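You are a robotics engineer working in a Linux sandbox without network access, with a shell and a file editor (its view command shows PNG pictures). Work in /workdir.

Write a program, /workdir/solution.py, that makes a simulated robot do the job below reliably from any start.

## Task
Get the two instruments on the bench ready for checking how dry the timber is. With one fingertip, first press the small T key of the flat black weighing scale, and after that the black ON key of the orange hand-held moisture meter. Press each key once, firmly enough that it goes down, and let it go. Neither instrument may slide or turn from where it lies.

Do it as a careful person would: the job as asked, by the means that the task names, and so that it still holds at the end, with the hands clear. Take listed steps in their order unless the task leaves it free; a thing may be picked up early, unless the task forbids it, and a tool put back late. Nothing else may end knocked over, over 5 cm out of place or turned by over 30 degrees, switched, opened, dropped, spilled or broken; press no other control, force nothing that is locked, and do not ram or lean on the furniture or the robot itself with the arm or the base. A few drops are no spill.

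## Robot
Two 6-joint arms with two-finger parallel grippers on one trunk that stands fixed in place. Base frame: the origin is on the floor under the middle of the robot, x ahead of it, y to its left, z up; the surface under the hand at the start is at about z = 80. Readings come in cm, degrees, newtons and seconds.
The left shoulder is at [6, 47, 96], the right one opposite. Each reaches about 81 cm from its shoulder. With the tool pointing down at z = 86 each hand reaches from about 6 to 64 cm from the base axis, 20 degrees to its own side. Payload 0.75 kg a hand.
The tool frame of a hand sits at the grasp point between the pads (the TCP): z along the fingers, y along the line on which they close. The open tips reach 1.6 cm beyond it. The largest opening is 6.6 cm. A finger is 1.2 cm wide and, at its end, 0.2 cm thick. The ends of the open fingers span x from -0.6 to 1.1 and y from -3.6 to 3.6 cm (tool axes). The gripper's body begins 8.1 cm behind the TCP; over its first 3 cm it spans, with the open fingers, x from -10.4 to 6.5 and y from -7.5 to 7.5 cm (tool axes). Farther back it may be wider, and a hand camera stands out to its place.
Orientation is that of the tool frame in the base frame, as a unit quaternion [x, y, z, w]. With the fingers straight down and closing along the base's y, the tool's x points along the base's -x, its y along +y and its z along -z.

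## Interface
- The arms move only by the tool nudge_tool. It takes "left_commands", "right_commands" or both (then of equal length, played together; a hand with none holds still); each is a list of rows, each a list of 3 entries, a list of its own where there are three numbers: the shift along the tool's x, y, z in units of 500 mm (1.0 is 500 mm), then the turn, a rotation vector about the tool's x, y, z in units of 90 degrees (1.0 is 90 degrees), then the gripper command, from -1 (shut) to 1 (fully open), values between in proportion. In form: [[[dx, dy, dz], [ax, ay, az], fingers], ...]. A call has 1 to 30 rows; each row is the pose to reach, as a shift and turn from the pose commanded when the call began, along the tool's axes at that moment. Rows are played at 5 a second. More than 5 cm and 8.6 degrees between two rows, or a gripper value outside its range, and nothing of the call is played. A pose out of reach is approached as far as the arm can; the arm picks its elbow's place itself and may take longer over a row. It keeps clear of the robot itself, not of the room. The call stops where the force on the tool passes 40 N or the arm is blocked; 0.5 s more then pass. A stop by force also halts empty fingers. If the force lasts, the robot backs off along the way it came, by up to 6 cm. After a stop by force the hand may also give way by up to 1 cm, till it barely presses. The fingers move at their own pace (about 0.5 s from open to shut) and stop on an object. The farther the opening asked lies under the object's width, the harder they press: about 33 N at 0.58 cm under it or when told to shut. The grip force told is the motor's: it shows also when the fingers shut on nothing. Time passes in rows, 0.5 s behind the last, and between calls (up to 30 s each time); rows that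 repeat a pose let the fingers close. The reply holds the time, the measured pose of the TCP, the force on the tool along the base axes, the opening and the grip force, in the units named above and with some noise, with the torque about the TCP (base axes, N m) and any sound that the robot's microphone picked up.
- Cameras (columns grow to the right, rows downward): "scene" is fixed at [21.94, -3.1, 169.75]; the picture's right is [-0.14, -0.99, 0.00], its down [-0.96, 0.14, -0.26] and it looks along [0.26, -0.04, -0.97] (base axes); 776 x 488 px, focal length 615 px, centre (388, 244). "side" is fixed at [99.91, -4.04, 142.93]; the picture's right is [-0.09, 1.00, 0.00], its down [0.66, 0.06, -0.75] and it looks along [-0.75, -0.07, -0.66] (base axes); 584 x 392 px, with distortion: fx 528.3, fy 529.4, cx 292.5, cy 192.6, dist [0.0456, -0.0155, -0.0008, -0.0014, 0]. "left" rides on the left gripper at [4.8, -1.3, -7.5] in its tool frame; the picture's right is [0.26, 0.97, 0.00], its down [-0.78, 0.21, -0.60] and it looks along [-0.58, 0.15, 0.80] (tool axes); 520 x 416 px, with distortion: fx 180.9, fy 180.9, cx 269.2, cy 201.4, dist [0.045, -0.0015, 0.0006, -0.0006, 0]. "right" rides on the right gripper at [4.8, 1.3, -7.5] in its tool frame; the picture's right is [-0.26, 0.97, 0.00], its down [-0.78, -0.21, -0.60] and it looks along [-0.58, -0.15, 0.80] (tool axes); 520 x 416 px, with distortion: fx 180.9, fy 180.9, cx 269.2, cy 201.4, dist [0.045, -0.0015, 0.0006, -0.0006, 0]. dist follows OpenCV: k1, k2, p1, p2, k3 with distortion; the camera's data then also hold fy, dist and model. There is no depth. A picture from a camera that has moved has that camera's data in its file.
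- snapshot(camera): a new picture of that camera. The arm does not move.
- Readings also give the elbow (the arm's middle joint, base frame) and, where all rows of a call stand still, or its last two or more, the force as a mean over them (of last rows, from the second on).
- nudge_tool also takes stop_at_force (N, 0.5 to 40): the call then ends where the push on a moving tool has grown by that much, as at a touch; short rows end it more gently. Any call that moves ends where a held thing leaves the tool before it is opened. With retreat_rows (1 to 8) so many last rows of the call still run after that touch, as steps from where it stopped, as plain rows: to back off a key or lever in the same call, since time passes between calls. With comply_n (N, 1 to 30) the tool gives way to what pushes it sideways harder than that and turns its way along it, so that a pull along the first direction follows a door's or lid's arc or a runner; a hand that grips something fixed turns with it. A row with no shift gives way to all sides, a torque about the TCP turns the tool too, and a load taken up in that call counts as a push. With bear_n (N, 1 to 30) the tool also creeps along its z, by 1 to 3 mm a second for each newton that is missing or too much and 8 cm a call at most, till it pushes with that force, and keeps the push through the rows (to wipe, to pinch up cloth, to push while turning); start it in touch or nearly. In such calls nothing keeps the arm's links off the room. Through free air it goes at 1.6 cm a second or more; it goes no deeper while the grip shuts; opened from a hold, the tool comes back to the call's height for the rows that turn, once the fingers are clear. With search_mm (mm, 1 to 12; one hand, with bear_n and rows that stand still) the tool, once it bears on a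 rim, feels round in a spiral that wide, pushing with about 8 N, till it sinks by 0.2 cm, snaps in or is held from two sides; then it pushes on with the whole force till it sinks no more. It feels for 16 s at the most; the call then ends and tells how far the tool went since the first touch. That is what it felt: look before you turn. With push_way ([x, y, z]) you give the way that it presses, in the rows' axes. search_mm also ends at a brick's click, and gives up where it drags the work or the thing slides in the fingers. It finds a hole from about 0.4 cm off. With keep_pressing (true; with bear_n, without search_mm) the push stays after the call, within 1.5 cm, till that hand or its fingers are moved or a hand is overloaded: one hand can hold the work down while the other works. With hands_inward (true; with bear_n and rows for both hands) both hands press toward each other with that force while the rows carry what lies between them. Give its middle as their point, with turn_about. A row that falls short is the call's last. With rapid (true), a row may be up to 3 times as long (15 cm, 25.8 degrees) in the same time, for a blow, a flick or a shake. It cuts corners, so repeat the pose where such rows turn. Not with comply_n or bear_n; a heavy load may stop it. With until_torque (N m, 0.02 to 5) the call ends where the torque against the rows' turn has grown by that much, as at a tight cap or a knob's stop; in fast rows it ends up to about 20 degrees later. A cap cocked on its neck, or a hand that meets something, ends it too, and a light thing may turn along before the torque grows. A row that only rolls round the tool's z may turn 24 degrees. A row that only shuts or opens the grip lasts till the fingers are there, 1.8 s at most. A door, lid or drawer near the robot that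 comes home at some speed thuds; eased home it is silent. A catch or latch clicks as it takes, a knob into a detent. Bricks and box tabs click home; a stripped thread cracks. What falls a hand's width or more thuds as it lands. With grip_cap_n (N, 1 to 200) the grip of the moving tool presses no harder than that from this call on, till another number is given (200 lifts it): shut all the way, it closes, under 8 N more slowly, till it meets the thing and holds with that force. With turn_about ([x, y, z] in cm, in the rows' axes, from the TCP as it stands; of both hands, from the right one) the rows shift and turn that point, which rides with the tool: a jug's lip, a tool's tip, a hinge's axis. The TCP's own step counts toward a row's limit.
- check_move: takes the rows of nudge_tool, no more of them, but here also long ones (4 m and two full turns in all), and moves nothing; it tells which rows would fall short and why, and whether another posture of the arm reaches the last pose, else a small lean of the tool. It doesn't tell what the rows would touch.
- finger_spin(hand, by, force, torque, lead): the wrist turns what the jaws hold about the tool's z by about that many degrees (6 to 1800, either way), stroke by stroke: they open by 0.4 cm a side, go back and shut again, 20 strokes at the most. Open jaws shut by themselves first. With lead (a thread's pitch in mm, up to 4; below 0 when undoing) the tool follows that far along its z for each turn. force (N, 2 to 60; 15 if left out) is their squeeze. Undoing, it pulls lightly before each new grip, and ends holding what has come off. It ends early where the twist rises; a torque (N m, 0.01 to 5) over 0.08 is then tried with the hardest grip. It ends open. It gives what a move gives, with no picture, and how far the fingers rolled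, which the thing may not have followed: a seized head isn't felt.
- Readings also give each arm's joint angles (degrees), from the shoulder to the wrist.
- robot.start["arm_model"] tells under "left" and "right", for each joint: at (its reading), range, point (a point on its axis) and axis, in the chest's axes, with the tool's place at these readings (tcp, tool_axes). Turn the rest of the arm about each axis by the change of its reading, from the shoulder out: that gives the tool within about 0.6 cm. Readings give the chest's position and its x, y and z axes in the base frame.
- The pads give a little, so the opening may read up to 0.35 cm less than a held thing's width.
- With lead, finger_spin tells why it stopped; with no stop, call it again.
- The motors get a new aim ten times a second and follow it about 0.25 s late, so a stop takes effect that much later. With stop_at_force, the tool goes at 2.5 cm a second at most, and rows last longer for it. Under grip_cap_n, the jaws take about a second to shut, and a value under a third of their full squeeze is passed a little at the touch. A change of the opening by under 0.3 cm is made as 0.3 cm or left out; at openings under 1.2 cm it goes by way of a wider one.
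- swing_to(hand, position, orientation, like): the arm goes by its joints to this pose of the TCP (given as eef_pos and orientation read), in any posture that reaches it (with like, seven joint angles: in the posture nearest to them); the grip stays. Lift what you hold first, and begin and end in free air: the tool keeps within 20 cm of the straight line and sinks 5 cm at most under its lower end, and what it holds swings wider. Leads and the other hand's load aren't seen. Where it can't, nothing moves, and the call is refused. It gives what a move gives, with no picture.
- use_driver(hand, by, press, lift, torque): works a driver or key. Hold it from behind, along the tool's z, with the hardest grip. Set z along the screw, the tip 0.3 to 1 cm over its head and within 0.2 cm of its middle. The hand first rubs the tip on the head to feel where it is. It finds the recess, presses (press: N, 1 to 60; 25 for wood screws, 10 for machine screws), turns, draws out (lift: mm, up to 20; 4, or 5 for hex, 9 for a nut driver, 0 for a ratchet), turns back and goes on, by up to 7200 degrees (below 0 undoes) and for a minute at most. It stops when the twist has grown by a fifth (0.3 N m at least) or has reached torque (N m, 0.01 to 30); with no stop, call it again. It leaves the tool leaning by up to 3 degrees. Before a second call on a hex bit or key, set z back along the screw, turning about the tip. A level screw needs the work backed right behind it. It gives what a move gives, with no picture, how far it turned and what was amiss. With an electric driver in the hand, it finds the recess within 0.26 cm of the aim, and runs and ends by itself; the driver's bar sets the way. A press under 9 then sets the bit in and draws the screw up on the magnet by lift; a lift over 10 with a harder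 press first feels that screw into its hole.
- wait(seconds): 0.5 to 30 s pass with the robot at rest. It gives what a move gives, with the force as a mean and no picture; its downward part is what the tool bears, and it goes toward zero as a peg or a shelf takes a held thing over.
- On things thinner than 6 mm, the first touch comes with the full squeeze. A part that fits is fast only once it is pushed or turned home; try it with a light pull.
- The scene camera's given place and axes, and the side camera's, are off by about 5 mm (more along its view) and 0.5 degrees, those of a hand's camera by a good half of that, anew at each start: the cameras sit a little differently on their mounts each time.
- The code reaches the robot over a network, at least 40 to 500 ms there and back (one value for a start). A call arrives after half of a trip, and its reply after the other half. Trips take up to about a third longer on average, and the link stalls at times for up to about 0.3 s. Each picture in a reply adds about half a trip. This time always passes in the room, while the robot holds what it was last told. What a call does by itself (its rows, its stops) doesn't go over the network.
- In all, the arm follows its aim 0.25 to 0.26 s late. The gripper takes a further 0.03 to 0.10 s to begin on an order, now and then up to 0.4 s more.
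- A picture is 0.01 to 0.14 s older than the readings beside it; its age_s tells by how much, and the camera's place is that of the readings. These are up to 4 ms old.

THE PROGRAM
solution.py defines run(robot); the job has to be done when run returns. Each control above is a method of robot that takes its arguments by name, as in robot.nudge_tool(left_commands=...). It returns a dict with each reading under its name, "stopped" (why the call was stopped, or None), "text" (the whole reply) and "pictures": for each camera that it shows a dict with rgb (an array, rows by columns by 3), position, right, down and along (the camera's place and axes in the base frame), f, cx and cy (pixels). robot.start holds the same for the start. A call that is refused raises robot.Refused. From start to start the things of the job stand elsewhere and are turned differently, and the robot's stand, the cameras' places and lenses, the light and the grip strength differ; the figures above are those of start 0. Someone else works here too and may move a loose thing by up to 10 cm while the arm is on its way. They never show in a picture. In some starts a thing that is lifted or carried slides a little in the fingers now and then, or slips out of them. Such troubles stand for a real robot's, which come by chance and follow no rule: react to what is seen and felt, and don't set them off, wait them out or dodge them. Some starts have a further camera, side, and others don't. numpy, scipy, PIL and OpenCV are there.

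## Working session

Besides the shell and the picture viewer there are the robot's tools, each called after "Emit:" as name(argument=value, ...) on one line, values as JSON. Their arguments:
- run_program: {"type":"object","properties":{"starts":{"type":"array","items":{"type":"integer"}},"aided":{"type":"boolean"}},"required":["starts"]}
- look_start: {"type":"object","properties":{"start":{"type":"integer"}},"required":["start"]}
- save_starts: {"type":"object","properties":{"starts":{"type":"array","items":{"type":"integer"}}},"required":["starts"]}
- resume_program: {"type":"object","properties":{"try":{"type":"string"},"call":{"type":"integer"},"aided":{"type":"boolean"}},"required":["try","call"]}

Start 0 reads:
time_s: 0.0
left_eef_pos: [33.27, 12.21, 100.35]
left_orientation: [0.001, 1.0, 0.005, -0.004]
left_wrist_force: [0.0, 0.5, -0.3]
left_torque: [-0.04, 0.03, -0.03]
left_grip_width: 6.6
left_gripper_force: 0.1
left_joint angles: [52.0, 17.2, 0.0, 77.7, 0.0, 85.9, 51.8]
left_elbow: [14.98, 35.49, 122.92]
right_eef_pos: [35.88, -21.54, 105.51]
right_orientation: [0.0, 1.0, -0.004, -0.005]
right_wrist_force: [0.7, -0.8, -0.6]
right_torque: [0.01, -0.03, 0.0]
right_grip_width: 6.6
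right_gripper_force: 0.1
right_joint angles: [40.4, 6.9, 0.0, 82.3, 0.0, 91.6, 40.4]
right_elbow: [13.21, -40.81, 125.13]
chest position: [-0.0, -0.01, 96.02]
chest axes: [[1.0, -0.0002, 0.0], [0.0002, 1.0, 0.0], [0.0, 0.0, 1.0]]
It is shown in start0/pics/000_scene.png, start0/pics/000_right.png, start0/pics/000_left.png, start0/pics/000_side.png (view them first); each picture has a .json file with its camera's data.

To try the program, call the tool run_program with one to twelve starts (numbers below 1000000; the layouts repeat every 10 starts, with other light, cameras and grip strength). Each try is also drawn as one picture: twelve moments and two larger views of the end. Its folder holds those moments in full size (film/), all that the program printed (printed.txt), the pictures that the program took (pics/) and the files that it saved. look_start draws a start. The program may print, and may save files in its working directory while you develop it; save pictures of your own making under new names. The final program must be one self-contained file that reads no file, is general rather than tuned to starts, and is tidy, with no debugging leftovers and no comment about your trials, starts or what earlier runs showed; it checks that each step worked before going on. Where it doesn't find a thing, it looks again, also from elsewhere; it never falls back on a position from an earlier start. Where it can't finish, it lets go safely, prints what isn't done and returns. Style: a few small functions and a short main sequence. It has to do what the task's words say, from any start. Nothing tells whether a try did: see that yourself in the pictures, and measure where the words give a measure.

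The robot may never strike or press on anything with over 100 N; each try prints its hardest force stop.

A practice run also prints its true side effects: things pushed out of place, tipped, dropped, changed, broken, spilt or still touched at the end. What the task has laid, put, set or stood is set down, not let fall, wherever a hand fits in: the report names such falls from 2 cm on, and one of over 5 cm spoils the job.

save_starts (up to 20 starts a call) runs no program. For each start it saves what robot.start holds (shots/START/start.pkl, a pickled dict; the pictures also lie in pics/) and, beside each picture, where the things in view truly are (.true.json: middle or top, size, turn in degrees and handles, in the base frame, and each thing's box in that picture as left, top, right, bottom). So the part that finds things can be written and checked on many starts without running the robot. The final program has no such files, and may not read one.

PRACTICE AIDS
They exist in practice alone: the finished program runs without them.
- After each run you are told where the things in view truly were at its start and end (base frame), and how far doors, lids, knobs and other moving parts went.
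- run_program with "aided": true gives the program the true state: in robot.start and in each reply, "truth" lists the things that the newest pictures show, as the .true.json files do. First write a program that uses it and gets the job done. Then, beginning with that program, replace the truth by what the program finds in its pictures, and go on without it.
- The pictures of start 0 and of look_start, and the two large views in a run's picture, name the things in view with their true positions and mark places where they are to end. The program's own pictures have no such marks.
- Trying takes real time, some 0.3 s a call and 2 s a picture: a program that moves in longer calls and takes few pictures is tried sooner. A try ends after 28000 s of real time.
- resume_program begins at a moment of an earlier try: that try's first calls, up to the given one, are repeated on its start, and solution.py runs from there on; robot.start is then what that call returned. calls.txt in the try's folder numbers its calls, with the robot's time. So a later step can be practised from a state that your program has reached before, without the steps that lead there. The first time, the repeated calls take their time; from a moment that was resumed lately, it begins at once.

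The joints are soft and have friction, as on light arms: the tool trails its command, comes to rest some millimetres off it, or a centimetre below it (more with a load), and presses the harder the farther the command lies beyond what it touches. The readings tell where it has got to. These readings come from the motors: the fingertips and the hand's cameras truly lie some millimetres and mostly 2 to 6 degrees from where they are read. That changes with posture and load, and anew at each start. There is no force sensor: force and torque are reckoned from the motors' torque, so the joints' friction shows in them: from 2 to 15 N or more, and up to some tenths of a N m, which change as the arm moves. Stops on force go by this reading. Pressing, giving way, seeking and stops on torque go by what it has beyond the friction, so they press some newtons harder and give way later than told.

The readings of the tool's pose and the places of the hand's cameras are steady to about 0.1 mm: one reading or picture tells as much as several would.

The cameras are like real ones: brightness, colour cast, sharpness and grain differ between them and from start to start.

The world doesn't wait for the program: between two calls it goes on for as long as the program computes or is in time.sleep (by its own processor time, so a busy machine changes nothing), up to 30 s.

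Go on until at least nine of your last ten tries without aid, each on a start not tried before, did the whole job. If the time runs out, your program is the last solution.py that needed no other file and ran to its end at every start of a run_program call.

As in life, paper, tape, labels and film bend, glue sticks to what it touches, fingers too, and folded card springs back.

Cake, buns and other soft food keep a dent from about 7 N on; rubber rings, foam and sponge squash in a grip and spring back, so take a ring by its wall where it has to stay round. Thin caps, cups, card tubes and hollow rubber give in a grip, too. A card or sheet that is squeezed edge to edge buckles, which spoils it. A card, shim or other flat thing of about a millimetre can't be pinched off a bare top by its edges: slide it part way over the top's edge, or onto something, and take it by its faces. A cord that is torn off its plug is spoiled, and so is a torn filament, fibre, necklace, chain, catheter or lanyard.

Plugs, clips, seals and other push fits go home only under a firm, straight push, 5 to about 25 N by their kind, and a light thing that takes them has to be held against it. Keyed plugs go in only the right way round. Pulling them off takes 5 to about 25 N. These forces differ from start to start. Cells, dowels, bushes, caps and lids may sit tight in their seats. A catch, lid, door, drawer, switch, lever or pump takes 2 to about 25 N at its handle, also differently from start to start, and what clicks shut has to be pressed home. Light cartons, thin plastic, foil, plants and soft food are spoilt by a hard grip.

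```bash
cd /workdir; ls -laR . | head -50; for f in start0/pics/*.json; do echo $f; cat $f; echo; done; nproc; python3 -V
```

```text
.:
total 16
drwxr-xr-x  4 agent agent 4096 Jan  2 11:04 .
drwxr-xr-x 22 root  root  4096 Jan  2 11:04 ..
drwxr-xr-x  2 agent agent 4096 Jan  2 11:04 pics
drwxr-xr-x  3 agent agent 4096 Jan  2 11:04 start0

./pics:
total 8
drwxr-xr-x 2 agent agent 4096 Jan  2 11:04 .
drwxr-xr-x 4 agent agent 4096 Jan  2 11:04 ..

./start0:
total 12
drwxr-xr-x 3 agent agent 4096 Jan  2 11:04 .
drwxr-xr-x 4 agent agent 4096 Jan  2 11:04 ..
drwxr-xr-x 2 agent agent 4096 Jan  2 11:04 pics

./start0/pics:
total 1432
drwxr-xr-x 2 agent agent   4096 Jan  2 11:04 .
drwxr-xr-x 3 agent agent   4096 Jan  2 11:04 ..
-rw-r--r-- 1 agent agent    274 Jan  1  1970 000_left.json
-rw-r--r-- 1 agent agent 326903 Jan  1  1970 000_left.png
-rw-r--r-- 1 agent agent    273 Jan  1  1970 000_right.json
-rw-r--r-- 1 agent agent 273328 Jan  1  1970 000_right.png
-rw-r--r-- 1 agent agent    195 Jan  1  1970 000_scene.json
-rw-r--r-- 1 agent agent 550589 Jan  1  1970 000_scene.png
-rw-r--r-- 1 agent agent    276 Jan  1  1970 000_side.json
-rw-r--r-- 1 agent agent 284526 Jan  1  1970 000_side.png
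start0/pics/000_left.json
{"position": [28.48, 10.87, 107.71], "right": [-0.2526, 0.9675, 0.0115], "down": [0.7804, 0.1968, 0.5936], "along": [0.5719, 0.1588, -0.8047], "f": 180.9, "cx": 269.2, "cy": 201.4, "fy": 180.9, "dist": [0.045, -0.0015, 0.0006, -0.0006, 0], "model": "radial", "age_s": 0.037}
start0/pics/000_right.json
{"position": [31.1, -20.2, 112.94], "right": [0.2581, 0.966, -0.0117], "down": [0.781, -0.2015, 0.5912], "along": [0.5687, -0.1617, -0.8065], "f": 180.9, "cx": 269.2, "cy": 201.4, "fy": 180.9, "dist": [0.045, -0.0015, 0.0006, -0.0006, 0], "model": "radial", "age_s": 0.028}
start0/pics/000_scene.json
{"position": [21.94, -3.1, 169.75], "right": [-0.1442, -0.9896, 0.0], "down": [-0.9553, 0.1392, -0.261], "along": [0.2583, -0.0376, -0.9653], "f": 615.2, "cx": 388.0, "cy": 244.0, "age_s": 0.103}
start0/pics/000_side.json
{"position": [99.91, -4.04, 142.93], "right": [-0.0912, 0.9958, 0.0], "down": [0.6578, 0.0602, -0.7508], "along": [-0.7477, -0.0685, -0.6605], "f": 528.3, "cx": 292.5, "cy": 192.6, "fy": 529.4, "dist": [0.0456, -0.0155, -0.0008, -0.0014, 0], "model": "radial", "age_s": 0.075}
2
Python 3.13.15
```

View /workdir/start0/pics/000_scene.png

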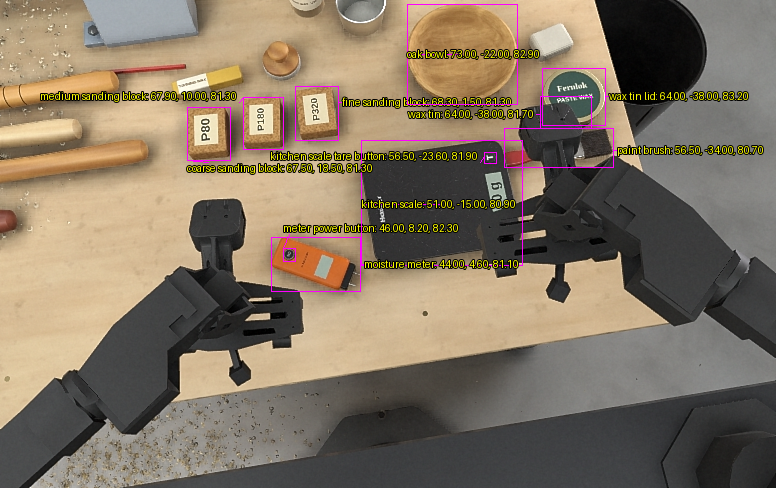

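View /workdir/start0/pics/000_right.png

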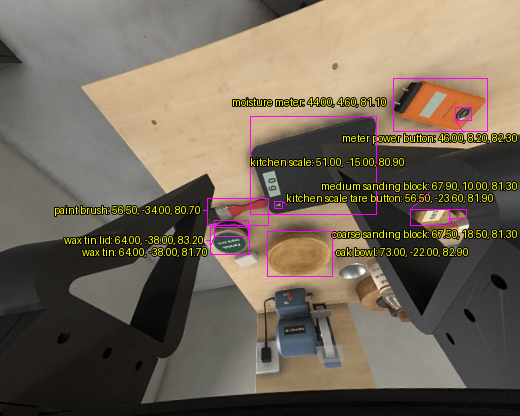

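View /workdir/start0/pics/000_left.png

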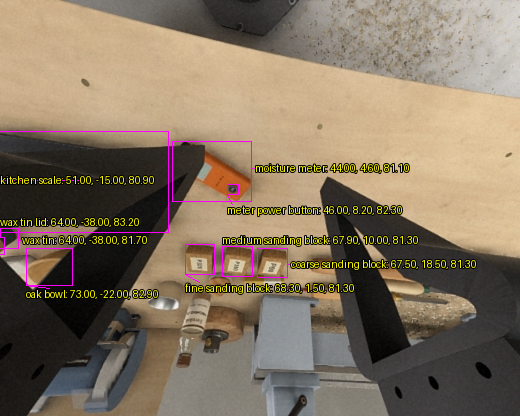

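View /workdir/start0/pics/000_side.png

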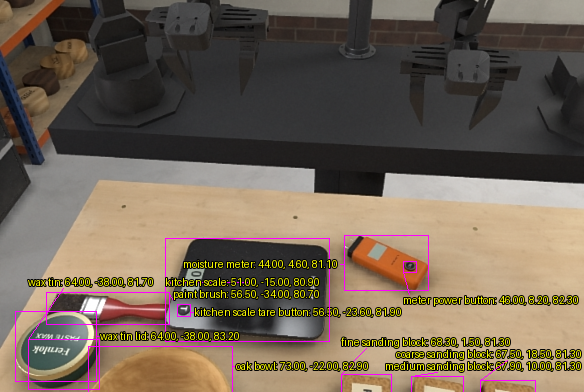

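Emit:
save_starts(starts=[0,1,2,3,4,5,6,7,8,9,10,11,12,13,14,15,16,17,18,19])

```text
shots/0: start.pkl, pics/000_scene.true.json, pics/000_right.true.json, pics/000_left.true.json, pics/000_side.true.json
shots/1: start.pkl, pics/000_scene.true.json, pics/000_right.true.json, pics/000_left.true.json, pics/000_side.true.json
shots/2: start.pkl, pics/000_scene.true.json, pics/000_right.true.json, pics/000_left.true.json, pics/000_side.true.json
shots/3: start.pkl, pics/000_scene.true.json, pics/000_right.true.json, pics/000_left.true.json, pics/000_side.true.json
shots/4: start.pkl, pics/000_scene.true.json, pics/000_right.true.json, pics/000_left.true.json, pics/000_side.true.json
shots/5: start.pkl, pics/000_scene.true.json, pics/000_right.true.json, pics/000_left.true.json, pics/000_side.true.json
shots/6: start.pkl, pics/000_scene.true.json, pics/000_right.true.json, pics/000_left.true.json, pics/000_side.true.json
shots/7: start.pkl, pics/000_scene.true.json, pics/000_right.true.json, pics/000_left.true.json, pics/000_side.true.json
shots/8: start.pkl, pics/000_scene.true.json, pics/000_right.true.json, pics/000_left.true.json, pics/000_side.true.json
shots/9: start.pkl, pics/000_scene.true.json, pics/000_right.true.json, pics/000_left.true.json, pics/000_side.true.json
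shots/10: start.pkl, pics/000_scene.true.json, pics/000_right.true.json, pics/000_left.true.json, pics/000_side.true.json
shots/11: start.pkl, pics/000_scene.true.json, pics/000_right.true.json, pics/000_left.true.json, pics/000_side.true.json
shots/12: start.pkl, pics/000_scene.true.json, pics/000_right.true.json, pics/000_left.true.json, pics/000_side.true.json
shots/13: start.pkl, pics/000_scene.true.json, pics/000_right.true.json, pics/000_left.true.json, pics/000_side.true.json
shots/14: start.pkl, pics/000_scene.true.json, pics/000_right.true.json, pics/000_left.true.json, pics/000_side.true.json
shots/15: start.pkl, pics/000_scene.true.json, pics/000_right.true.json, pics/000_left.true.json, pics/000_side.true.json
shots/16: start.pkl, pics/000_scene.true.json, pics/000_right.true.json, pics/000_left.true.json, pics/000_side.true.json
shots/17: start.pkl, pics/000_scene.true.json, pics/000_right.true.json, pics/000_left.true.json, pics/000_side.true.json
shots/18: start.pkl, pics/000_scene.true.json, pics/000_right.true.json, pics/000_left.true.json, pics/000_side.true.json
shots/19: start.pkl, pics/000_scene.true.json, pics/000_right.true.json, pics/000_left.true.json, pics/000_side.true.json
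```

```bash
cd /workdir; ls -R shots/0 shots/1; cat shots/0/pics/000_scene.true.json; python3 -c "
import pickle
d=pickle.load(open('shots/0/start.pkl','rb'))
for k,v in d.items():
    if k=='pictures':
        for c,p in v.items(): print(c,{a:(b.shape if a=='rgb' else b) for a,b in p.items()})
    else: print(k,repr(v))
"
```

```text
shots/0:
pics
start.pkl

shots/0/pics:
000_left.json
000_left.png
000_left.true.json
000_right.json
000_right.png
000_right.true.json
000_scene.json
000_scene.png
000_scene.true.json
000_side.json
000_side.png
000_side.true.json

shots/1:
pics
start.pkl

shots/1/pics:
000_left.json
000_left.png
000_left.true.json
000_right.json
000_right.png
000_right.true.json
000_scene.json
000_scene.png
000_scene.true.json
000_side.json
000_side.png
000_side.true.json
{"time_s": 0.0, "things": [{"name": "kitchen scale tare button", "centre": [56.5, -23.6, 81.9], "handles": [[56.5, -23.6, 82.1]], "moves": "slides", "axis": [0.0, 0.0, -1.0], "now": -0.0, "shut_open": [0.0, 0.2], "box": [484, 152, 496, 163]}, {"name": "meter power button", "centre": [46.0, 8.2, 82.3], "handles": [[46.0, 8.2, 82.4]], "moves": "slides", "axis": [0.0, 0.0, -1.0], "now": -0.0, "shut_open": [0.0, 0.2], "box": [283, 248, 295, 261]}, {"name": "kitchen scale", "centre": [51.0, -15.0, 80.9], "size": [17.0, 22.0, 1.8], "yaw": 0.0, "tilt": 0, "foot_top_z": [80.0, 81.8], "box": [361, 140, 522, 265]}, {"name": "moisture meter", "centre": [44.0, 4.6, 81.1], "size": [12.9, 4.8, 2.2], "yaw": -119.0, "tilt": 0, "foot_top_z": [80.0, 82.2], "box": [271, 237, 360, 291]}, {"name": "paint brush", "centre": [56.5, -34.0, 80.7], "size": [17.6, 4.1, 1.3], "yaw": -88.0, "tilt": 0, "foot_top_z": [80.0, 81.3], "handles": [[56.3, -28.9, 80.6]], "box": [504, 128, 613, 167]}, {"name": "medium sanding block",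 "centre": [67.9, 10.0, 81.3], "size": [7.5, 5.9, 2.7], "yaw": -5.0, "tilt": 0, "foot_top_z": [80.0, 82.7], "box": [243, 97, 283, 149]}, {"name": "coarse sanding block", "centre": [67.5, 18.5, 81.3], "size": [7.5, 5.9, 2.7], "yaw": -3.0, "tilt": 0, "foot_top_z": [80.0, 82.7], "box": [187, 107, 230, 160]}, {"name": "wax tin lid", "centre": [64.0, -38.0, 83.2], "size": [9.4, 9.4, 1.1], "yaw": -90.0, "tilt": 0, "foot_top_z": [82.6, 83.7], "box": [542, 68, 605, 125]}, {"name": "wax tin", "centre": [64.0, -38.0, 81.7], "size": [8.8, 8.8, 3.4], "yaw": -90.0, "tilt": 0, "foot_top_z": [80.0, 83.4], "box": [540, 96, 591, 128]}, {"name": "fine sanding block", "centre": [68.3, 1.5, 81.3], "size": [7.5, 5.9, 2.7], "yaw": -1.0, "tilt": 0, "foot_top_z": [80.0, 82.7], "box": [295, 86, 338, 140]}, {"name": "oak bowl", "centre": [73.0, -22.0, 82.9], "size": [16.9, 16.5, 5.7], "yaw": -90.0, "tilt": 0, "foot_top_z": [80.0, 85.7], "box": [407, 4, 517, 104]}]}stopped None
text 'time_s: 0.0\nleft_eef_pos: [33.27, 12.21, 100.35]\nleft_orientation: [0.001, 1.0, 0.005, -0.004]\nleft_wrist_force: [0.0, 0.5, -0.3]\nleft_torque: [-0.04, 0.03, -0.03]\nleft_grip_width: 6.6\nleft_gripper_force: 0.1\nleft_joint angles: [52.0, 17.2, 0.0, 77.7, 0.0, 85.9, 51.8]\nleft_elbow: [14.98, 35.49, 122.92]\nright_eef_pos: [35.88, -21.54, 105.51]\nright_orientation: [0.0, 1.0, -0.004, -0.005]\nright_wrist_force: [0.7, -0.8, -0.6]\nright_torque: [0.01, -0.03, 0.0]\nright_grip_width: 6.6\nright_gripper_force: 0.1\nright_joint angles: [40.4, 6.9, 0.0, 82.3, 0.0, 91.6, 40.4]\nright_elbow: [13.21, -40.81, 125.13]\nchest position: [-0.0, -0.01, 96.02]\nchest axes: [[1.0, -0.0002, 0.0], [0.0002, 1.0, 0.0], [0.0, 0.0, 1.0]]'
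time_s 0.0
left_eef_pos [33.27, 12.21, 100.35]
left_orientation [0.001, 1.0, 0.005, -0.004]
left_wrist_force [0.0, 0.5, -0.3]
left_torque [-0.04, 0.03, -0.03]
left_grip_width 6.6
left_gripper_force 0.1
left_joint angles [52.0, 17.2, 0.0, 77.7, 0.0, 85.9, 51.8]
left_elbow [14.98, 35.49, 122.92]
right_eef_pos [35.88, -21.54, 105.51]
right_orientation [0.0, 1.0, -0.004, -0.005]
right_wrist_force [0.7, -0.8, -0.6]
right_torque [0.01, -0.03, 0.0]
right_grip_width 6.6
right_gripper_force 0.1
right_joint angles [40.4, 6.9, 0.0, 82.3, 0.0, 91.6, 40.4]
right_elbow [13.21, -40.81, 125.13]
chest position [-0.0, -0.01, 96.02]
chest axes [[1.0, -0.0002, 0.0], [0.0002, 1.0, 0.0], [0.0, 0.0, 1.0]]
scene {'position': array([ 21.94,  -3.1 , 169.75]), 'right': array([-0.1442, -0.9896,  0.    ]), 'down': array([-0.9553,  0.1392, -0.261 ]), 'along': array([ 0.2583, -0.0376, -0.9653]), 'f': 615.2, 'cx': 388.0, 'cy': 244.0, 'age_s': 0.103, 'rgb': (488, 776, 3)}
right {'position': array([ 31.1 , -20.2 , 112.94]), 'right': array([ 0.2581,  0.966 , -0.0117]), 'down': array([ 0.781 , -0.2015,  0.5912]), 'along': array([ 0.5687, -0.1617, -0.8065]), 'f': 180.9, 'cx': 269.2, 'cy': 201.4, 'fy': 180.9, 'dist': array([ 0.045 , -0.0015,  0.0006, -0.0006,  0.    ]), 'model': 'radial', 'age_s': 0.028, 'rgb': (416, 520, 3)}
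left {'position': array([ 28.48,  10.87, 107.71]), 'right': array([-0.2526,  0.9675,  0.0115]), 'down': array([0.7804, 0.1968, 0.5936]), 'along': array([ 0.5719,  0.1588, -0.8047]), 'f': 180.9, 'cx': 269.2, 'cy': 201.4, 'fy': 180.9, 'dist': array([ 0.045 , -0.0015,  0.0006, -0.0006,  0.    ]), 'model': 'radial', 'age_s': 0.037, 'rgb': (416, 520, 3)}
side {'position': array([ 99.91,  -4.04, 142.93]), 'right': array([-0.0912,  0.9958,  0.    ]), 'down': array([ 0.6578,  0.0602, -0.7508]), 'along': array([-0.7477, -0.0685, -0.6605]), 'f': 528.3, 'cx': 292.5, 'cy': 192.6, 'fy': 529.4, 'dist': array([ 0.0456, -0.0155, -0.0008, -0.0014,  0.    ]), 'model': 'radial', 'age_s': 0.075, 'rgb': (392, 584, 3)}
arm_model {'left': {'at': [51.95, 17.23, 0.0, 77.67, -0.03, 85.87, 51.83], 'range': [[-175.0, 175.0], [-104.0, 70.0], [0.0, 0.0], [2.0, 178.0], [-175.0, 175.0], [-105.0, 126.0], [-175.0, 175.0]], 'point': [[6.0, 47.0, -4.81], [6.0, 47.0, 0.0], [6.0, 47.0, 0.0], [14.98, 35.52, 26.89], [27.26, 19.83, 25.18], [33.4, 11.98, 24.33], [33.32, 12.1, 13.85]], 'axis': [[0.0, 0.0, -1.0], [0.7875, 0.6163, 0.0], [0.0, 0.0, 0.0], [0.7875, 0.6163, 0.0], [-0.6141, 0.7846, 0.0854], [0.7875, 0.6163, 0.0005], [0.0079, -0.0109, 0.9999]], 'slides': [False, False, False, False, False, False, False], 'tcp': [33.25, 12.2, 4.35], 'tool_axes': [[-1.0, 0.0013, 0.0071], [0.0014, 0.9999, 0.0109], [-0.0071, 0.0109, -0.9999]]}, 'right': {'at': [40.45, 6.94, 0.0, 82.26, 0.02, 91.61, 40.42], 'range': [[-175.0, 175.0], [-104.0, 70.0], [0.0, 0.0], [2.0, 178.0], [-175.0, 175.0], [-105.0, 126.0], [-175.0, 175.0]], 'point': [[6.0, -47.0, -4.8], [6.0, -47.0, 0.0], [6.0, -47.0, 0.0], [13.26, -40.81, 29.06], [28.48, -27.84, 29.34], [36.08, -21.35, 29.48], [35.97, -21.45, 19.0]], 'axis': [[0.0, 0.0, 1.0], [-0.6488, 0.761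, 0.0], [0.0, 0.0, 0.0], [-0.6488, 0.761, 0.0], [0.7609, 0.6487, 0.0139], [-0.6488, 0.761, 0.0004], [-0.011, -0.0089, -0.9999]], 'slides': [False, False, False, False, False, False, False], 'tcp': [35.87, -21.53, 9.51], 'tool_axes': [[-0.9999, 0.0003, 0.0102], [0.0002, 1.0, -0.0089], [-0.0102, -0.0089, -0.9999]]}}
```

```bash
cd /workdir; cat > summ.py <<'E'
import pickle,json,glob,numpy as np
from PIL import Image
for s in range(20):
    d=pickle.load(open(f'shots/{s}/start.pkl','rb'))
    th={}
    for f in glob.glob(f'shots/{s}/pics/*.true.json'):
        for t in json.load(open(f))['things']: th[t['name']]=t
    print(s,list(d['pictures']),d['left_eef_pos'],d['right_eef_pos'],d['chest position'], d['chest axes'][0])
    p=d['pictures']['scene'];print('   scene',p['position'],p['along'],p['f'],p['rgb'].shape,p.get('dist'))
    for c in ('left','right'):
        p=d['pictures'][c];print('   ',c,p['f'],p['rgb'].shape,p.get('dist'))
    for n in ['kitchen scale','kitchen scale tare button','moisture meter','meter power button']:
        t=th.get(n)
        if t: print('   ',n,t['centre'],t.get('size'),t.get('yaw'),t.get('handles'))
    print('   ',[n for n in th])
E
python3 summ.py; python3 -c "
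from PIL import Image
for k in range(2):
  for h in range(2):
    ids=list(range(k*10+h*6,min(k*10+h*6+6,k*10+10)))
    im=Image.new('RGB',(776*2,488*3))
    for i,s in enumerate(ids):
        a=Image.open(f'shots/{s}/pics/000_scene.png'); a.thumbnail((776,488)); im.paste(a,((i%2)*776,(i//2)*488))
    im.save(f'm_scene_{k}{h}.png')
"
```

```text
0 ['scene', 'right', 'left', 'side'] [33.27, 12.21, 100.35] [35.88, -21.54, 105.51] [-0.0, -0.01, 96.02] [1.0, -0.0002, 0.0]
   scene [ 21.94  -3.1  169.75] [ 0.2583 -0.0376 -0.9653] 615.2 (488, 776, 3) None
    left 180.9 (416, 520, 3) [ 0.045  -0.0015  0.0006 -0.0006  0.    ]
    right 180.9 (416, 520, 3) [ 0.045  -0.0015  0.0006 -0.0006  0.    ]
    kitchen scale [51.0, -15.0, 80.9] [17.0, 22.0, 1.8] 0.0 None
    kitchen scale tare button [56.5, -23.6, 81.9] None None [[56.5, -23.6, 82.1]]
    moisture meter [44.0, 4.6, 81.1] [12.9, 4.8, 2.2] -119.0 None
    meter power button [46.0, 8.2, 82.3] None None [[46.0, 8.2, 82.4]]
    ['kitchen scale tare button', 'meter power button', 'kitchen scale', 'moisture meter', 'paint brush', 'medium sanding block', 'coarse sanding block', 'wax tin lid', 'wax tin', 'fine sanding block', 'oak bowl']
1 ['scene', 'right', 'left', 'side'] [28.45, 5.63, 104.43] [29.94, -18.93, 109.65] [0.01, -0.01, 96.0] [1.0, -0.0002, 0.0]
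   scene [ 44.44  16.98 171.03] [-0.1537 -0.2622 -0.9527] 670.4 (488, 776, 3) None
    left 180.9 (416, 520, 3) [ 0.045  -0.0015  0.0006 -0.0006  0.    ]
    right 180.9 (416, 520, 3) [ 0.045  -0.0015  0.0006 -0.0006  0.    ]
    kitchen scale [46.0, -10.0, 80.9] [17.0, 22.0, 1.8] 0.0 None
    kitchen scale tare button [51.5, -18.6, 81.9] None None [[51.5, -18.6, 82.1]]
    moisture meter [35.4, 10.6, 81.1] [12.9, 4.8, 2.2] 82.0 None
    meter power button [34.8, 6.5, 82.3] None None [[34.8, 6.5, 82.4]]
    ['kitchen scale tare button', 'meter power button', 'kitchen scale', 'moisture meter', 'paint brush', 'wax tin lid', 'fine sanding block', 'medium sanding block', 'wax tin', 'coarse sanding block']
2 ['scene', 'right', 'left', 'side'] [28.02, 7.48, 105.56] [35.79, -21.69, 106.07] [0.01, -0.01, 96.01] [1.0, -0.0002, 0.0]
   scene [  4.25 -24.16 169.79] [ 0.2871  0.2373 -0.928 ] 534.1 (488, 776, 3) None
    left 180.9 (416, 520, 3) [ 0.045  -0.0015  0.0006 -0.0006  0.    ]
    right 180.9 (416, 520, 3) [ 0.045  -0.0015  0.0006 -0.0006  0.    ]
    kitchen scale [33.2, -13.8, 80.9] [17.0, 22.0, 1.8] -110.0 None
    kitchen scale tare button [23.2, -16.0, 81.9] None None [[23.2, -16.0, 82.1]]
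    moisture meter [47.4, 10.4, 81.1] [12.9, 4.8, 2.2] 12.0 None
    meter power button [43.4, 9.5, 82.3] None None [[43.4, 9.5, 82.4]]
    ['kitchen scale tare button', 'meter power button', 'kitchen scale', 'moisture meter', 'paint brush', 'wax tin lid', 'wax tin', 'oak bowl', 'medium sanding block', 'fine sanding block', 'coarse sanding block']
3 ['scene', 'right', 'left', 'side'] [34.93, 5.71, 97.91] [35.84, -29.54, 108.04] [-0.01, -0.01, 95.99] [1.0, 0.0, 0.0]
   scene [ 12.03  -6.85 169.51] [ 0.1347 -0.0491 -0.9897] 612.9 (488, 776, 3) None
    left 180.9 (416, 520, 3) [ 0.045  -0.0015  0.0006 -0.0006  0.    ]
    right 180.9 (416, 520, 3) [ 0.045  -0.0015  0.0006 -0.0006  0.    ]
    kitchen scale [36.5, -10.9, 80.9] [17.0, 22.0, 1.8] -89.0 None
    kitchen scale tare button [28.0, -16.6, 81.9] None None [[28.0, -16.6, 82.1]]
    moisture meter [35.2, 7.5, 81.1] [12.9, 4.8, 2.2] 126.0 None
    meter power button [37.7, 4.1, 82.3] None None [[37.7, 4.1, 82.4]]
    ['kitchen scale tare button', 'meter power button', 'kitchen scale', 'moisture meter', 'paint brush', 'fine sanding block', 'medium sanding block', 'wax tin lid', 'wax tin', 'coarse sanding block', 'felt buffer', 'oak bowl', 'wax stick', 'felt wax block']
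4 ['scene', 'right', 'left', 'side'] [30.05, 18.81, 110.07] [27.16, -10.28, 106.16] [0.0, 0.01, 96.01] [1.0, -0.0002, 0.0]
   scene [ 33.71 -17.29 206.95] [-0.0319  0.134  -0.9905] 670.4 (488, 776, 3) None
    left 180.9 (416, 520, 3) [ 0.045  -0.0015  0.0006 -0.0006  0.    ]
    right 180.9 (416, 520, 3) [ 0.045  -0.0015  0.0006 -0.0006  0.    ]
    kitchen scale [32.1, -17.1, 80.9] [17.0, 22.0, 1.8] 95.0 None
    kitchen scale tare button [40.2, -10.8, 81.9] None None [[40.2, -10.8, 82.1]]
    moisture meter [42.4, 15.6, 81.1] [12.9, 4.8, 2.2] -85.0 None
    meter power button [42.0, 19.8, 82.3] None None [[42.0, 19.8, 82.4]]
    ['kitchen scale tare button', 'meter power button', 'kitchen scale', 'moisture meter', 'paint brush', 'coarse sanding block', 'medium sanding block']
5 ['scene', 'right', 'left', 'side'] [29.79, 19.19, 110.71] [33.78, -10.59, 101.19] [0.0, 0.01, 96.0] [1.0, 0.0, 0.0]
   scene [ 57.29  20.1  171.2 ] [-0.319  -0.2764 -0.9065] 670.4 (488, 776, 3) None
    left 180.9 (416, 520, 3) [ 0.045  -0.0015  0.0006 -0.0006  0.    ]
    right 180.9 (416, 520, 3) [ 0.045  -0.0015  0.0006 -0.0006  0.    ]
    kitchen scale [43.8, -2.4, 80.9] [17.0, 22.0, 1.8] -115.0 None
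    kitchen scale tare button [33.7, -3.8, 81.9] None None [[33.7, -3.8, 82.1]]
    moisture meter [37.0, 19.2, 81.1] [12.9, 4.8, 2.2] 109.0 None
    meter power button [38.3, 15.3, 82.3] None None [[38.3, 15.3, 82.4]]
    ['kitchen scale tare button', 'meter power button', 'kitchen scale', 'moisture meter', 'paint brush', 'wax tin lid', 'wax tin', 'oak bowl', 'fine sanding block', 'medium sanding block', 'coarse sanding block']
6 ['scene', 'right', 'left', 'side'] [28.5, 5.63, 105.27] [44.3, -31.68, 101.64] [-0.0, 0.01, 95.99] [1.0, 0.0, 0.0]
   scene [ 60.6  -10.22 167.37] [-0.3755  0.0095 -0.9268] 594.3 (488, 776, 3) None
    left 180.9 (416, 520, 3) [ 0.045  -0.0015  0.0006 -0.0006  0.    ]
    right 180.9 (416, 520, 3) [ 0.045  -0.0015  0.0006 -0.0006  0.    ]
    kitchen scale [46.0, -15.0, 80.9] [17.0, 22.0, 1.8] 0.0 None
    kitchen scale tare button [51.5, -23.6, 81.9] None None [[51.5, -23.6, 82.1]]
    moisture meter [37.1, 6.3, 81.1] [12.9, 4.8, 2.2] 55.0 None
    meter power button [34.8, 2.9, 82.3] None None [[34.8, 2.9, 82.4]]
    ['kitchen scale tare button', 'meter power button', 'kitchen scale', 'moisture meter', 'paint brush', 'wax tin lid', 'wax tin', 'oak bowl', 'felt wax block', 'medium sanding block', 'fine sanding block', 'coarse sanding block']
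7 ['scene', 'right', 'left', 'side'] [37.96, 17.49, 97.95] [32.06, -14.97, 103.93] [0.01, 0.0, 96.0] [1.0, 0.0, 0.0]
   scene [ 62.01   3.6  168.28] [-0.3803 -0.1189 -0.9172] 670.4 (488, 776, 3) None
    left 180.9 (416, 520, 3) [ 0.045  -0.0015  0.0006 -0.0006  0.    ]
    right 180.9 (416, 520, 3) [ 0.045  -0.0015  0.0006 -0.0006  0.    ]
    kitchen scale [42.8, -14.8, 80.9] [17.0, 22.0, 1.8] 93.0 None
    kitchen scale tare button [51.1, -8.9, 81.9] None None [[51.1, -8.9, 82.1]]
    moisture meter [41.4, 2.3, 81.1] [12.9, 4.8, 2.2] -3.0 None
    meter power button [37.3, 2.6, 82.3] None None [[37.3, 2.6, 82.4]]
    ['kitchen scale tare button', 'meter power button', 'kitchen scale', 'moisture meter', 'coarse sanding block', 'medium sanding block', 'fine sanding block', 'paint brush', 'wax stick', 'felt buffer', 'wax tin lid', 'wax tin', 'oak bowl', 'pencil']
8 ['scene', 'right', 'left', 'side'] [30.9, 17.38, 107.73] [33.6, -11.09, 104.36] [-0.0, 0.01, 96.0] [1.0, -0.0002, 0.0]
   scene [ 10.03   1.75 172.88] [ 0.1563 -0.0109 -0.9876] 670.4 (488, 776, 3) None
    left 180.9 (416, 520, 3) [ 0.045  -0.0015  0.0006 -0.0006  0.    ]
    right 180.9 (416, 520, 3) [ 0.045  -0.0015  0.0006 -0.0006  0.    ]
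    kitchen scale [32.9, -6.4, 80.9] [17.0, 22.0, 1.8] -17.0 None
    kitchen scale tare button [35.7, -16.2, 81.9] None None [[35.7, -16.2, 82.1]]
    moisture meter [35.4, 22.1, 81.1] [12.9, 4.8, 2.2] 71.0 None
    meter power button [34.0, 18.2, 82.3] None None [[34.0, 18.2, 82.4]]
    ['kitchen scale tare button', 'meter power button', 'kitchen scale', 'moisture meter', 'paint brush', 'wax tin lid', 'wax tin', 'oak bowl', 'medium sanding block', 'fine sanding block', 'coarse sanding block']
9 ['scene', 'right', 'left', 'side'] [34.26, 9.02, 104.44] [41.78, -30.56, 103.39] [0.01, -0.0, 96.0] [1.0, -0.0002, 0.0]
   scene [ 76.75 -14.72 199.77] [-0.3856  0.0456 -0.9215] 670.4 (488, 776, 3) None
    left 180.9 (416, 520, 3) [ 0.045  -0.0015  0.0006 -0.0006  0.    ]
    right 180.9 (416, 520, 3) [ 0.045  -0.0015  0.0006 -0.0006  0.    ]
    kitchen scale [46.0, -15.0, 80.9] [17.0, 22.0, 1.8] 0.0 None
    kitchen scale tare button [51.5, -23.6, 81.9] None None [[51.5, -23.6, 82.1]]
    moisture meter [34.3, 10.6, 81.1] [12.9, 4.8, 2.2] -165.0 None
    meter power button [38.3, 11.6, 82.3] None None [[38.3, 11.6, 82.4]]
    ['kitchen scale tare button', 'meter power button', 'kitchen scale', 'moisture meter', 'paint brush', 'wax tin lid', 'wax tin', 'oak bowl', 'medium sanding block', 'felt wax block', 'coarse sanding block', 'fine sanding block', 'wax stick']
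10 ['scene', 'right', 'left', 'side'] [28.45, 5.79, 106.26] [31.59, -16.07, 105.9] [-0.0, 0.0, 96.0] [1.0, -0.0002, 0.0]
   scene [ 42.28 -34.78 166.8 ] [-0.0132  0.374  -0.9273] 662.1 (488, 776, 3) None
    left 180.9 (416, 520, 3) [ 0.045  -0.0015  0.0006 -0.0006  0.    ]
    right 180.9 (416, 520, 3) [ 0.045  -0.0015  0.0006 -0.0006  0.    ]
    kitchen scale [51.0, -15.0, 80.9] [17.0, 22.0, 1.8] 0.0 None
    kitchen scale tare button [56.5, -23.6, 81.9] None None [[56.5, -23.6, 82.1]]
    moisture meter [44.0, 4.6, 81.1] [12.9, 4.8, 2.2] -119.0 None
    meter power button [46.0, 8.2, 82.3] None None [[46.0, 8.2, 82.4]]
    ['kitchen scale tare button', 'meter power button', 'kitchen scale', 'moisture meter', 'paint brush']
11 ['scene', 'right', 'left', 'side'] [34.75, 6.75, 97.96] [35.29, -22.4, 107.29] [0.0, -0.0, 95.99] [1.0, 0.0, 0.0]
   scene [ 56.19 -19.15 168.26] [-0.311   0.1779 -0.9336] 520.0 (488, 776, 3) None
    left 180.9 (416, 520, 3) [ 0.045  -0.0015  0.0006 -0.0006  0.    ]
    right 180.9 (416, 520, 3) [ 0.045  -0.0015  0.0006 -0.0006  0.    ]
    kitchen scale [46.0, -10.0, 80.9] [17.0, 22.0, 1.8] 0.0 None
    kitchen scale tare button [51.5, -18.6, 81.9] None None [[51.5, -18.6, 82.1]]
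    moisture meter [35.4, 10.6, 81.1] [12.9, 4.8, 2.2] 82.0 None
    meter power button [34.8, 6.5, 82.3] None None [[34.8, 6.5, 82.4]]
    ['kitchen scale tare button', 'meter power button', 'kitchen scale', 'moisture meter', 'paint brush', 'fine sanding block', 'medium sanding block', 'wax tin lid', 'coarse sanding block', 'wax tin', 'oak bowl', 'felt buffer', 'wax stick', 'felt wax block']
12 ['scene', 'right', 'left', 'side'] [38.92, 15.2, 97.89] [26.5, -11.91, 107.2] [-0.02, -0.0, 95.99] [1.0, 0.0, 0.0]
   scene [  7.58 -10.41 208.35] [ 0.1425  0.0337 -0.9892] 670.4 (488, 776, 3) None
    left 180.9 (416, 520, 3) [ 0.045  -0.0015  0.0006 -0.0006  0.    ]
    right 180.9 (416, 520, 3) [ 0.045  -0.0015  0.0006 -0.0006  0.    ]
    kitchen scale [33.2, -13.8, 80.9] [17.0, 22.0, 1.8] -110.0 None
    kitchen scale tare button [23.2, -16.0, 81.9] None None [[23.2, -16.0, 82.1]]
    moisture meter [47.4, 10.4, 81.1] [12.9, 4.8, 2.2] 13.0 None
    meter power button [43.4, 9.5, 82.3] None None [[43.4, 9.5, 82.4]]
    ['kitchen scale tare button', 'meter power button', 'kitchen scale', 'moisture meter', 'coarse sanding block', 'medium sanding block', 'fine sanding block', 'wax stick', 'felt buffer', 'pencil', 'paint brush']
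13 ['scene', 'right', 'left', 'side'] [34.61, 7.45, 97.98] [33.67, -24.85, 101.95] [-0.01, 0.0, 96.0] [1.0, 0.0, 0.0]
   scene [  1.32 -11.69 167.5 ] [ 0.309   0.0639 -0.9489] 648.8 (488, 776, 3) None
    left 180.9 (416, 520, 3) [ 0.045  -0.0015  0.0006 -0.0006  0.    ]
    right 180.9 (416, 520, 3) [ 0.045  -0.0015  0.0006 -0.0006  0.    ]
    kitchen scale [36.5, -10.9, 80.9] [17.0, 22.0, 1.8] -88.0 None
    kitchen scale tare button [28.0, -16.6, 81.9] None None [[28.0, -16.6, 82.1]]
    moisture meter [35.2, 7.5, 81.1] [12.9, 4.8, 2.2] 126.0 None
    meter power button [37.7, 4.1, 82.3] None None [[37.7, 4.1, 82.4]]
    ['kitchen scale tare button', 'meter power button', 'kitchen scale', 'moisture meter', 'paint brush', 'wax tin lid', 'fine sanding block', 'medium sanding block', 'wax tin', 'coarse sanding block', 'oak bowl', 'felt buffer', 'felt wax block', 'wax stick']
14 ['scene', 'right', 'left', 'side'] [31.82, 15.54, 103.85] [28.26, -6.53, 105.76] [-0.0, -0.01, 96.01] [1.0, -0.0002, 0.0]
   scene [ 32.16 -39.87 201.44] [-0.0338  0.3234 -0.9457] 670.4 (488, 776, 3) None
    left 180.9 (416, 520, 3) [ 0.045  -0.0015  0.0006 -0.0006  0.    ]
    right 180.9 (416, 520, 3) [ 0.045  -0.0015  0.0006 -0.0006  0.    ]
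    kitchen scale [32.1, -17.1, 80.9] [17.0, 22.0, 1.8] 95.0 None
    kitchen scale tare button [40.2, -10.8, 81.9] None None [[40.2, -10.8, 82.1]]
    moisture meter [42.4, 15.6, 81.1] [12.9, 4.8, 2.2] -85.0 None
    meter power button [42.0, 19.8, 82.3] None None [[42.0, 19.8, 82.4]]
    ['kitchen scale tare button', 'meter power button', 'kitchen scale', 'moisture meter', 'coarse sanding block', 'medium sanding block', 'fine sanding block', 'paint brush']
15 ['scene', 'right', 'left', 'side'] [36.51, 20.31, 100.22] [27.43, -9.56, 105.42] [-0.03, -0.0, 96.01] [1.0, -0.0002, 0.0]
   scene [ 19.33   5.55 175.1 ] [ 0.1234  0.0039 -0.9924] 670.4 (488, 776, 3) None
    left 180.9 (416, 520, 3) [ 0.045  -0.0015  0.0006 -0.0006  0.    ]
    right 180.9 (416, 520, 3) [ 0.045  -0.0015  0.0006 -0.0006  0.    ]
    kitchen scale [43.8, -2.4, 80.9] [17.0, 22.0, 1.8] -115.0 None
    kitchen scale tare button [33.7, -3.8, 81.9] None None [[33.7, -3.8, 82.1]]
    moisture meter [37.0, 19.2, 81.1] [12.9, 4.8, 2.2] 109.0 None
    meter power button [38.3, 15.3, 82.3] None None [[38.3, 15.3, 82.4]]
    ['kitchen scale tare button', 'meter power button', 'kitchen scale', 'moisture meter', 'coarse sanding block', 'medium sanding block', 'fine sanding block', 'paint brush', 'wax stick', 'felt buffer', 'wax tin lid']
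16 ['scene', 'right', 'left', 'side'] [28.49, 5.53, 104.04] [37.65, -29.79, 106.5] [0.0, -0.0, 96.0] [1.0, 0.0, 0.0]
   scene [ 16.   -17.48 171.  ] [ 0.2329  0.1508 -0.9607] 670.4 (488, 776, 3) None
    left 180.9 (416, 520, 3) [ 0.045  -0.0015  0.0006 -0.0006  0.    ]
    right 180.9 (416, 520, 3) [ 0.045  -0.0015  0.0006 -0.0006  0.    ]
    kitchen scale [46.0, -15.0, 80.9] [17.0, 22.0, 1.8] 0.0 None
    kitchen scale tare button [51.5, -23.6, 81.9] None None [[51.5, -23.6, 82.1]]
    moisture meter [37.1, 6.3, 81.1] [12.9, 4.8, 2.2] 55.0 None
    meter power button [34.8, 2.9, 82.3] None None [[34.8, 2.9, 82.4]]
    ['kitchen scale tare button', 'meter power button', 'kitchen scale', 'moisture meter', 'paint brush', 'wax tin lid', 'wax tin', 'oak bowl', 'medium sanding block', 'felt wax block', 'fine sanding block', 'coarse sanding block']
17 ['scene', 'right', 'left', 'side'] [32.67, 13.7, 101.87] [31.57, -15.97, 109.05] [0.0, -0.0, 95.98] [1.0, -0.0002, 0.0]
   scene [ 38.76   1.76 172.43] [-0.065  -0.0585 -0.9962] 670.4 (488, 776, 3) None
    left 180.9 (416, 520, 3) [ 0.045  -0.0015  0.0006 -0.0006  0.    ]
    right 180.9 (416, 520, 3) [ 0.045  -0.0015  0.0006 -0.0006  0.    ]
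    kitchen scale [42.8, -14.8, 80.9] [17.0, 22.0, 1.8] 93.0 None
    kitchen scale tare button [51.1, -8.9, 81.9] None None [[51.1, -8.9, 82.1]]
    moisture meter [41.4, 2.3, 81.1] [12.9, 4.8, 2.2] -4.0 None
    meter power button [37.3, 2.6, 82.3] None None [[37.3, 2.6, 82.4]]
    ['kitchen scale tare button', 'meter power button', 'kitchen scale', 'moisture meter', 'coarse sanding block', 'medium sanding block', 'fine sanding block', 'paint brush', 'wax tin lid', 'wax stick', 'wax tin']
18 ['scene', 'right', 'left', 'side'] [30.84, 17.5, 109.96] [32.31, -14.46, 101.03] [-0.01, -0.0, 96.0] [1.0, 0.0, 0.0]
   scene [  5.61  -9.97 170.21] [ 0.2077  0.1602 -0.965 ] 670.4 (488, 776, 3) None
    left 180.9 (416, 520, 3) [ 0.045  -0.0015  0.0006 -0.0006  0.    ]
    right 180.9 (416, 520, 3) [ 0.045  -0.0015  0.0006 -0.0006  0.    ]
    kitchen scale [32.9, -6.4, 80.9] [17.0, 22.0, 1.8] -17.0 None
    kitchen scale tare button [35.7, -16.2, 81.9] None None [[35.7, -16.2, 82.1]]
    moisture meter [35.4, 22.1, 81.1] [12.9, 4.8, 2.2] 71.0 None
    meter power button [34.0, 18.2, 82.3] None None [[34.0, 18.2, 82.4]]
    ['kitchen scale tare button', 'meter power button', 'kitchen scale', 'moisture meter', 'paint brush', 'wax tin lid', 'wax tin', 'oak bowl', 'medium sanding block', 'fine sanding block', 'coarse sanding block', 'felt wax block']
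19 ['scene', 'right', 'left', 'side'] [33.58, 11.31, 102.99] [35.09, -22.81, 104.55] [0.0, -0.01, 95.99] [1.0, -0.0002, 0.0]
   scene [ 62.04  -2.61 168.48] [-0.3695 -0.0591 -0.9273] 670.4 (488, 776, 3) None
    left 180.9 (416, 520, 3) [ 0.045  -0.0015  0.0006 -0.0006  0.    ]
    right 180.9 (416, 520, 3) [ 0.045  -0.0015  0.0006 -0.0006  0.    ]
    kitchen scale [46.0, -15.0, 80.9] [17.0, 22.0, 1.8] 0.0 None
    kitchen scale tare button [51.5, -23.6, 81.9] None None [[51.5, -23.6, 82.1]]
    moisture meter [34.3, 10.6, 81.1] [12.9, 4.8, 2.2] -165.0 None
    meter power button [38.3, 11.6, 82.3] None None [[38.3, 11.6, 82.4]]
    ['kitchen scale tare button', 'meter power button', 'kitchen scale', 'moisture meter', 'paint brush', 'wax tin lid', 'medium sanding block', 'coarse sanding block', 'wax tin', 'fine sanding block', 'oak bowl', 'wax stick', 'felt wax block']
```

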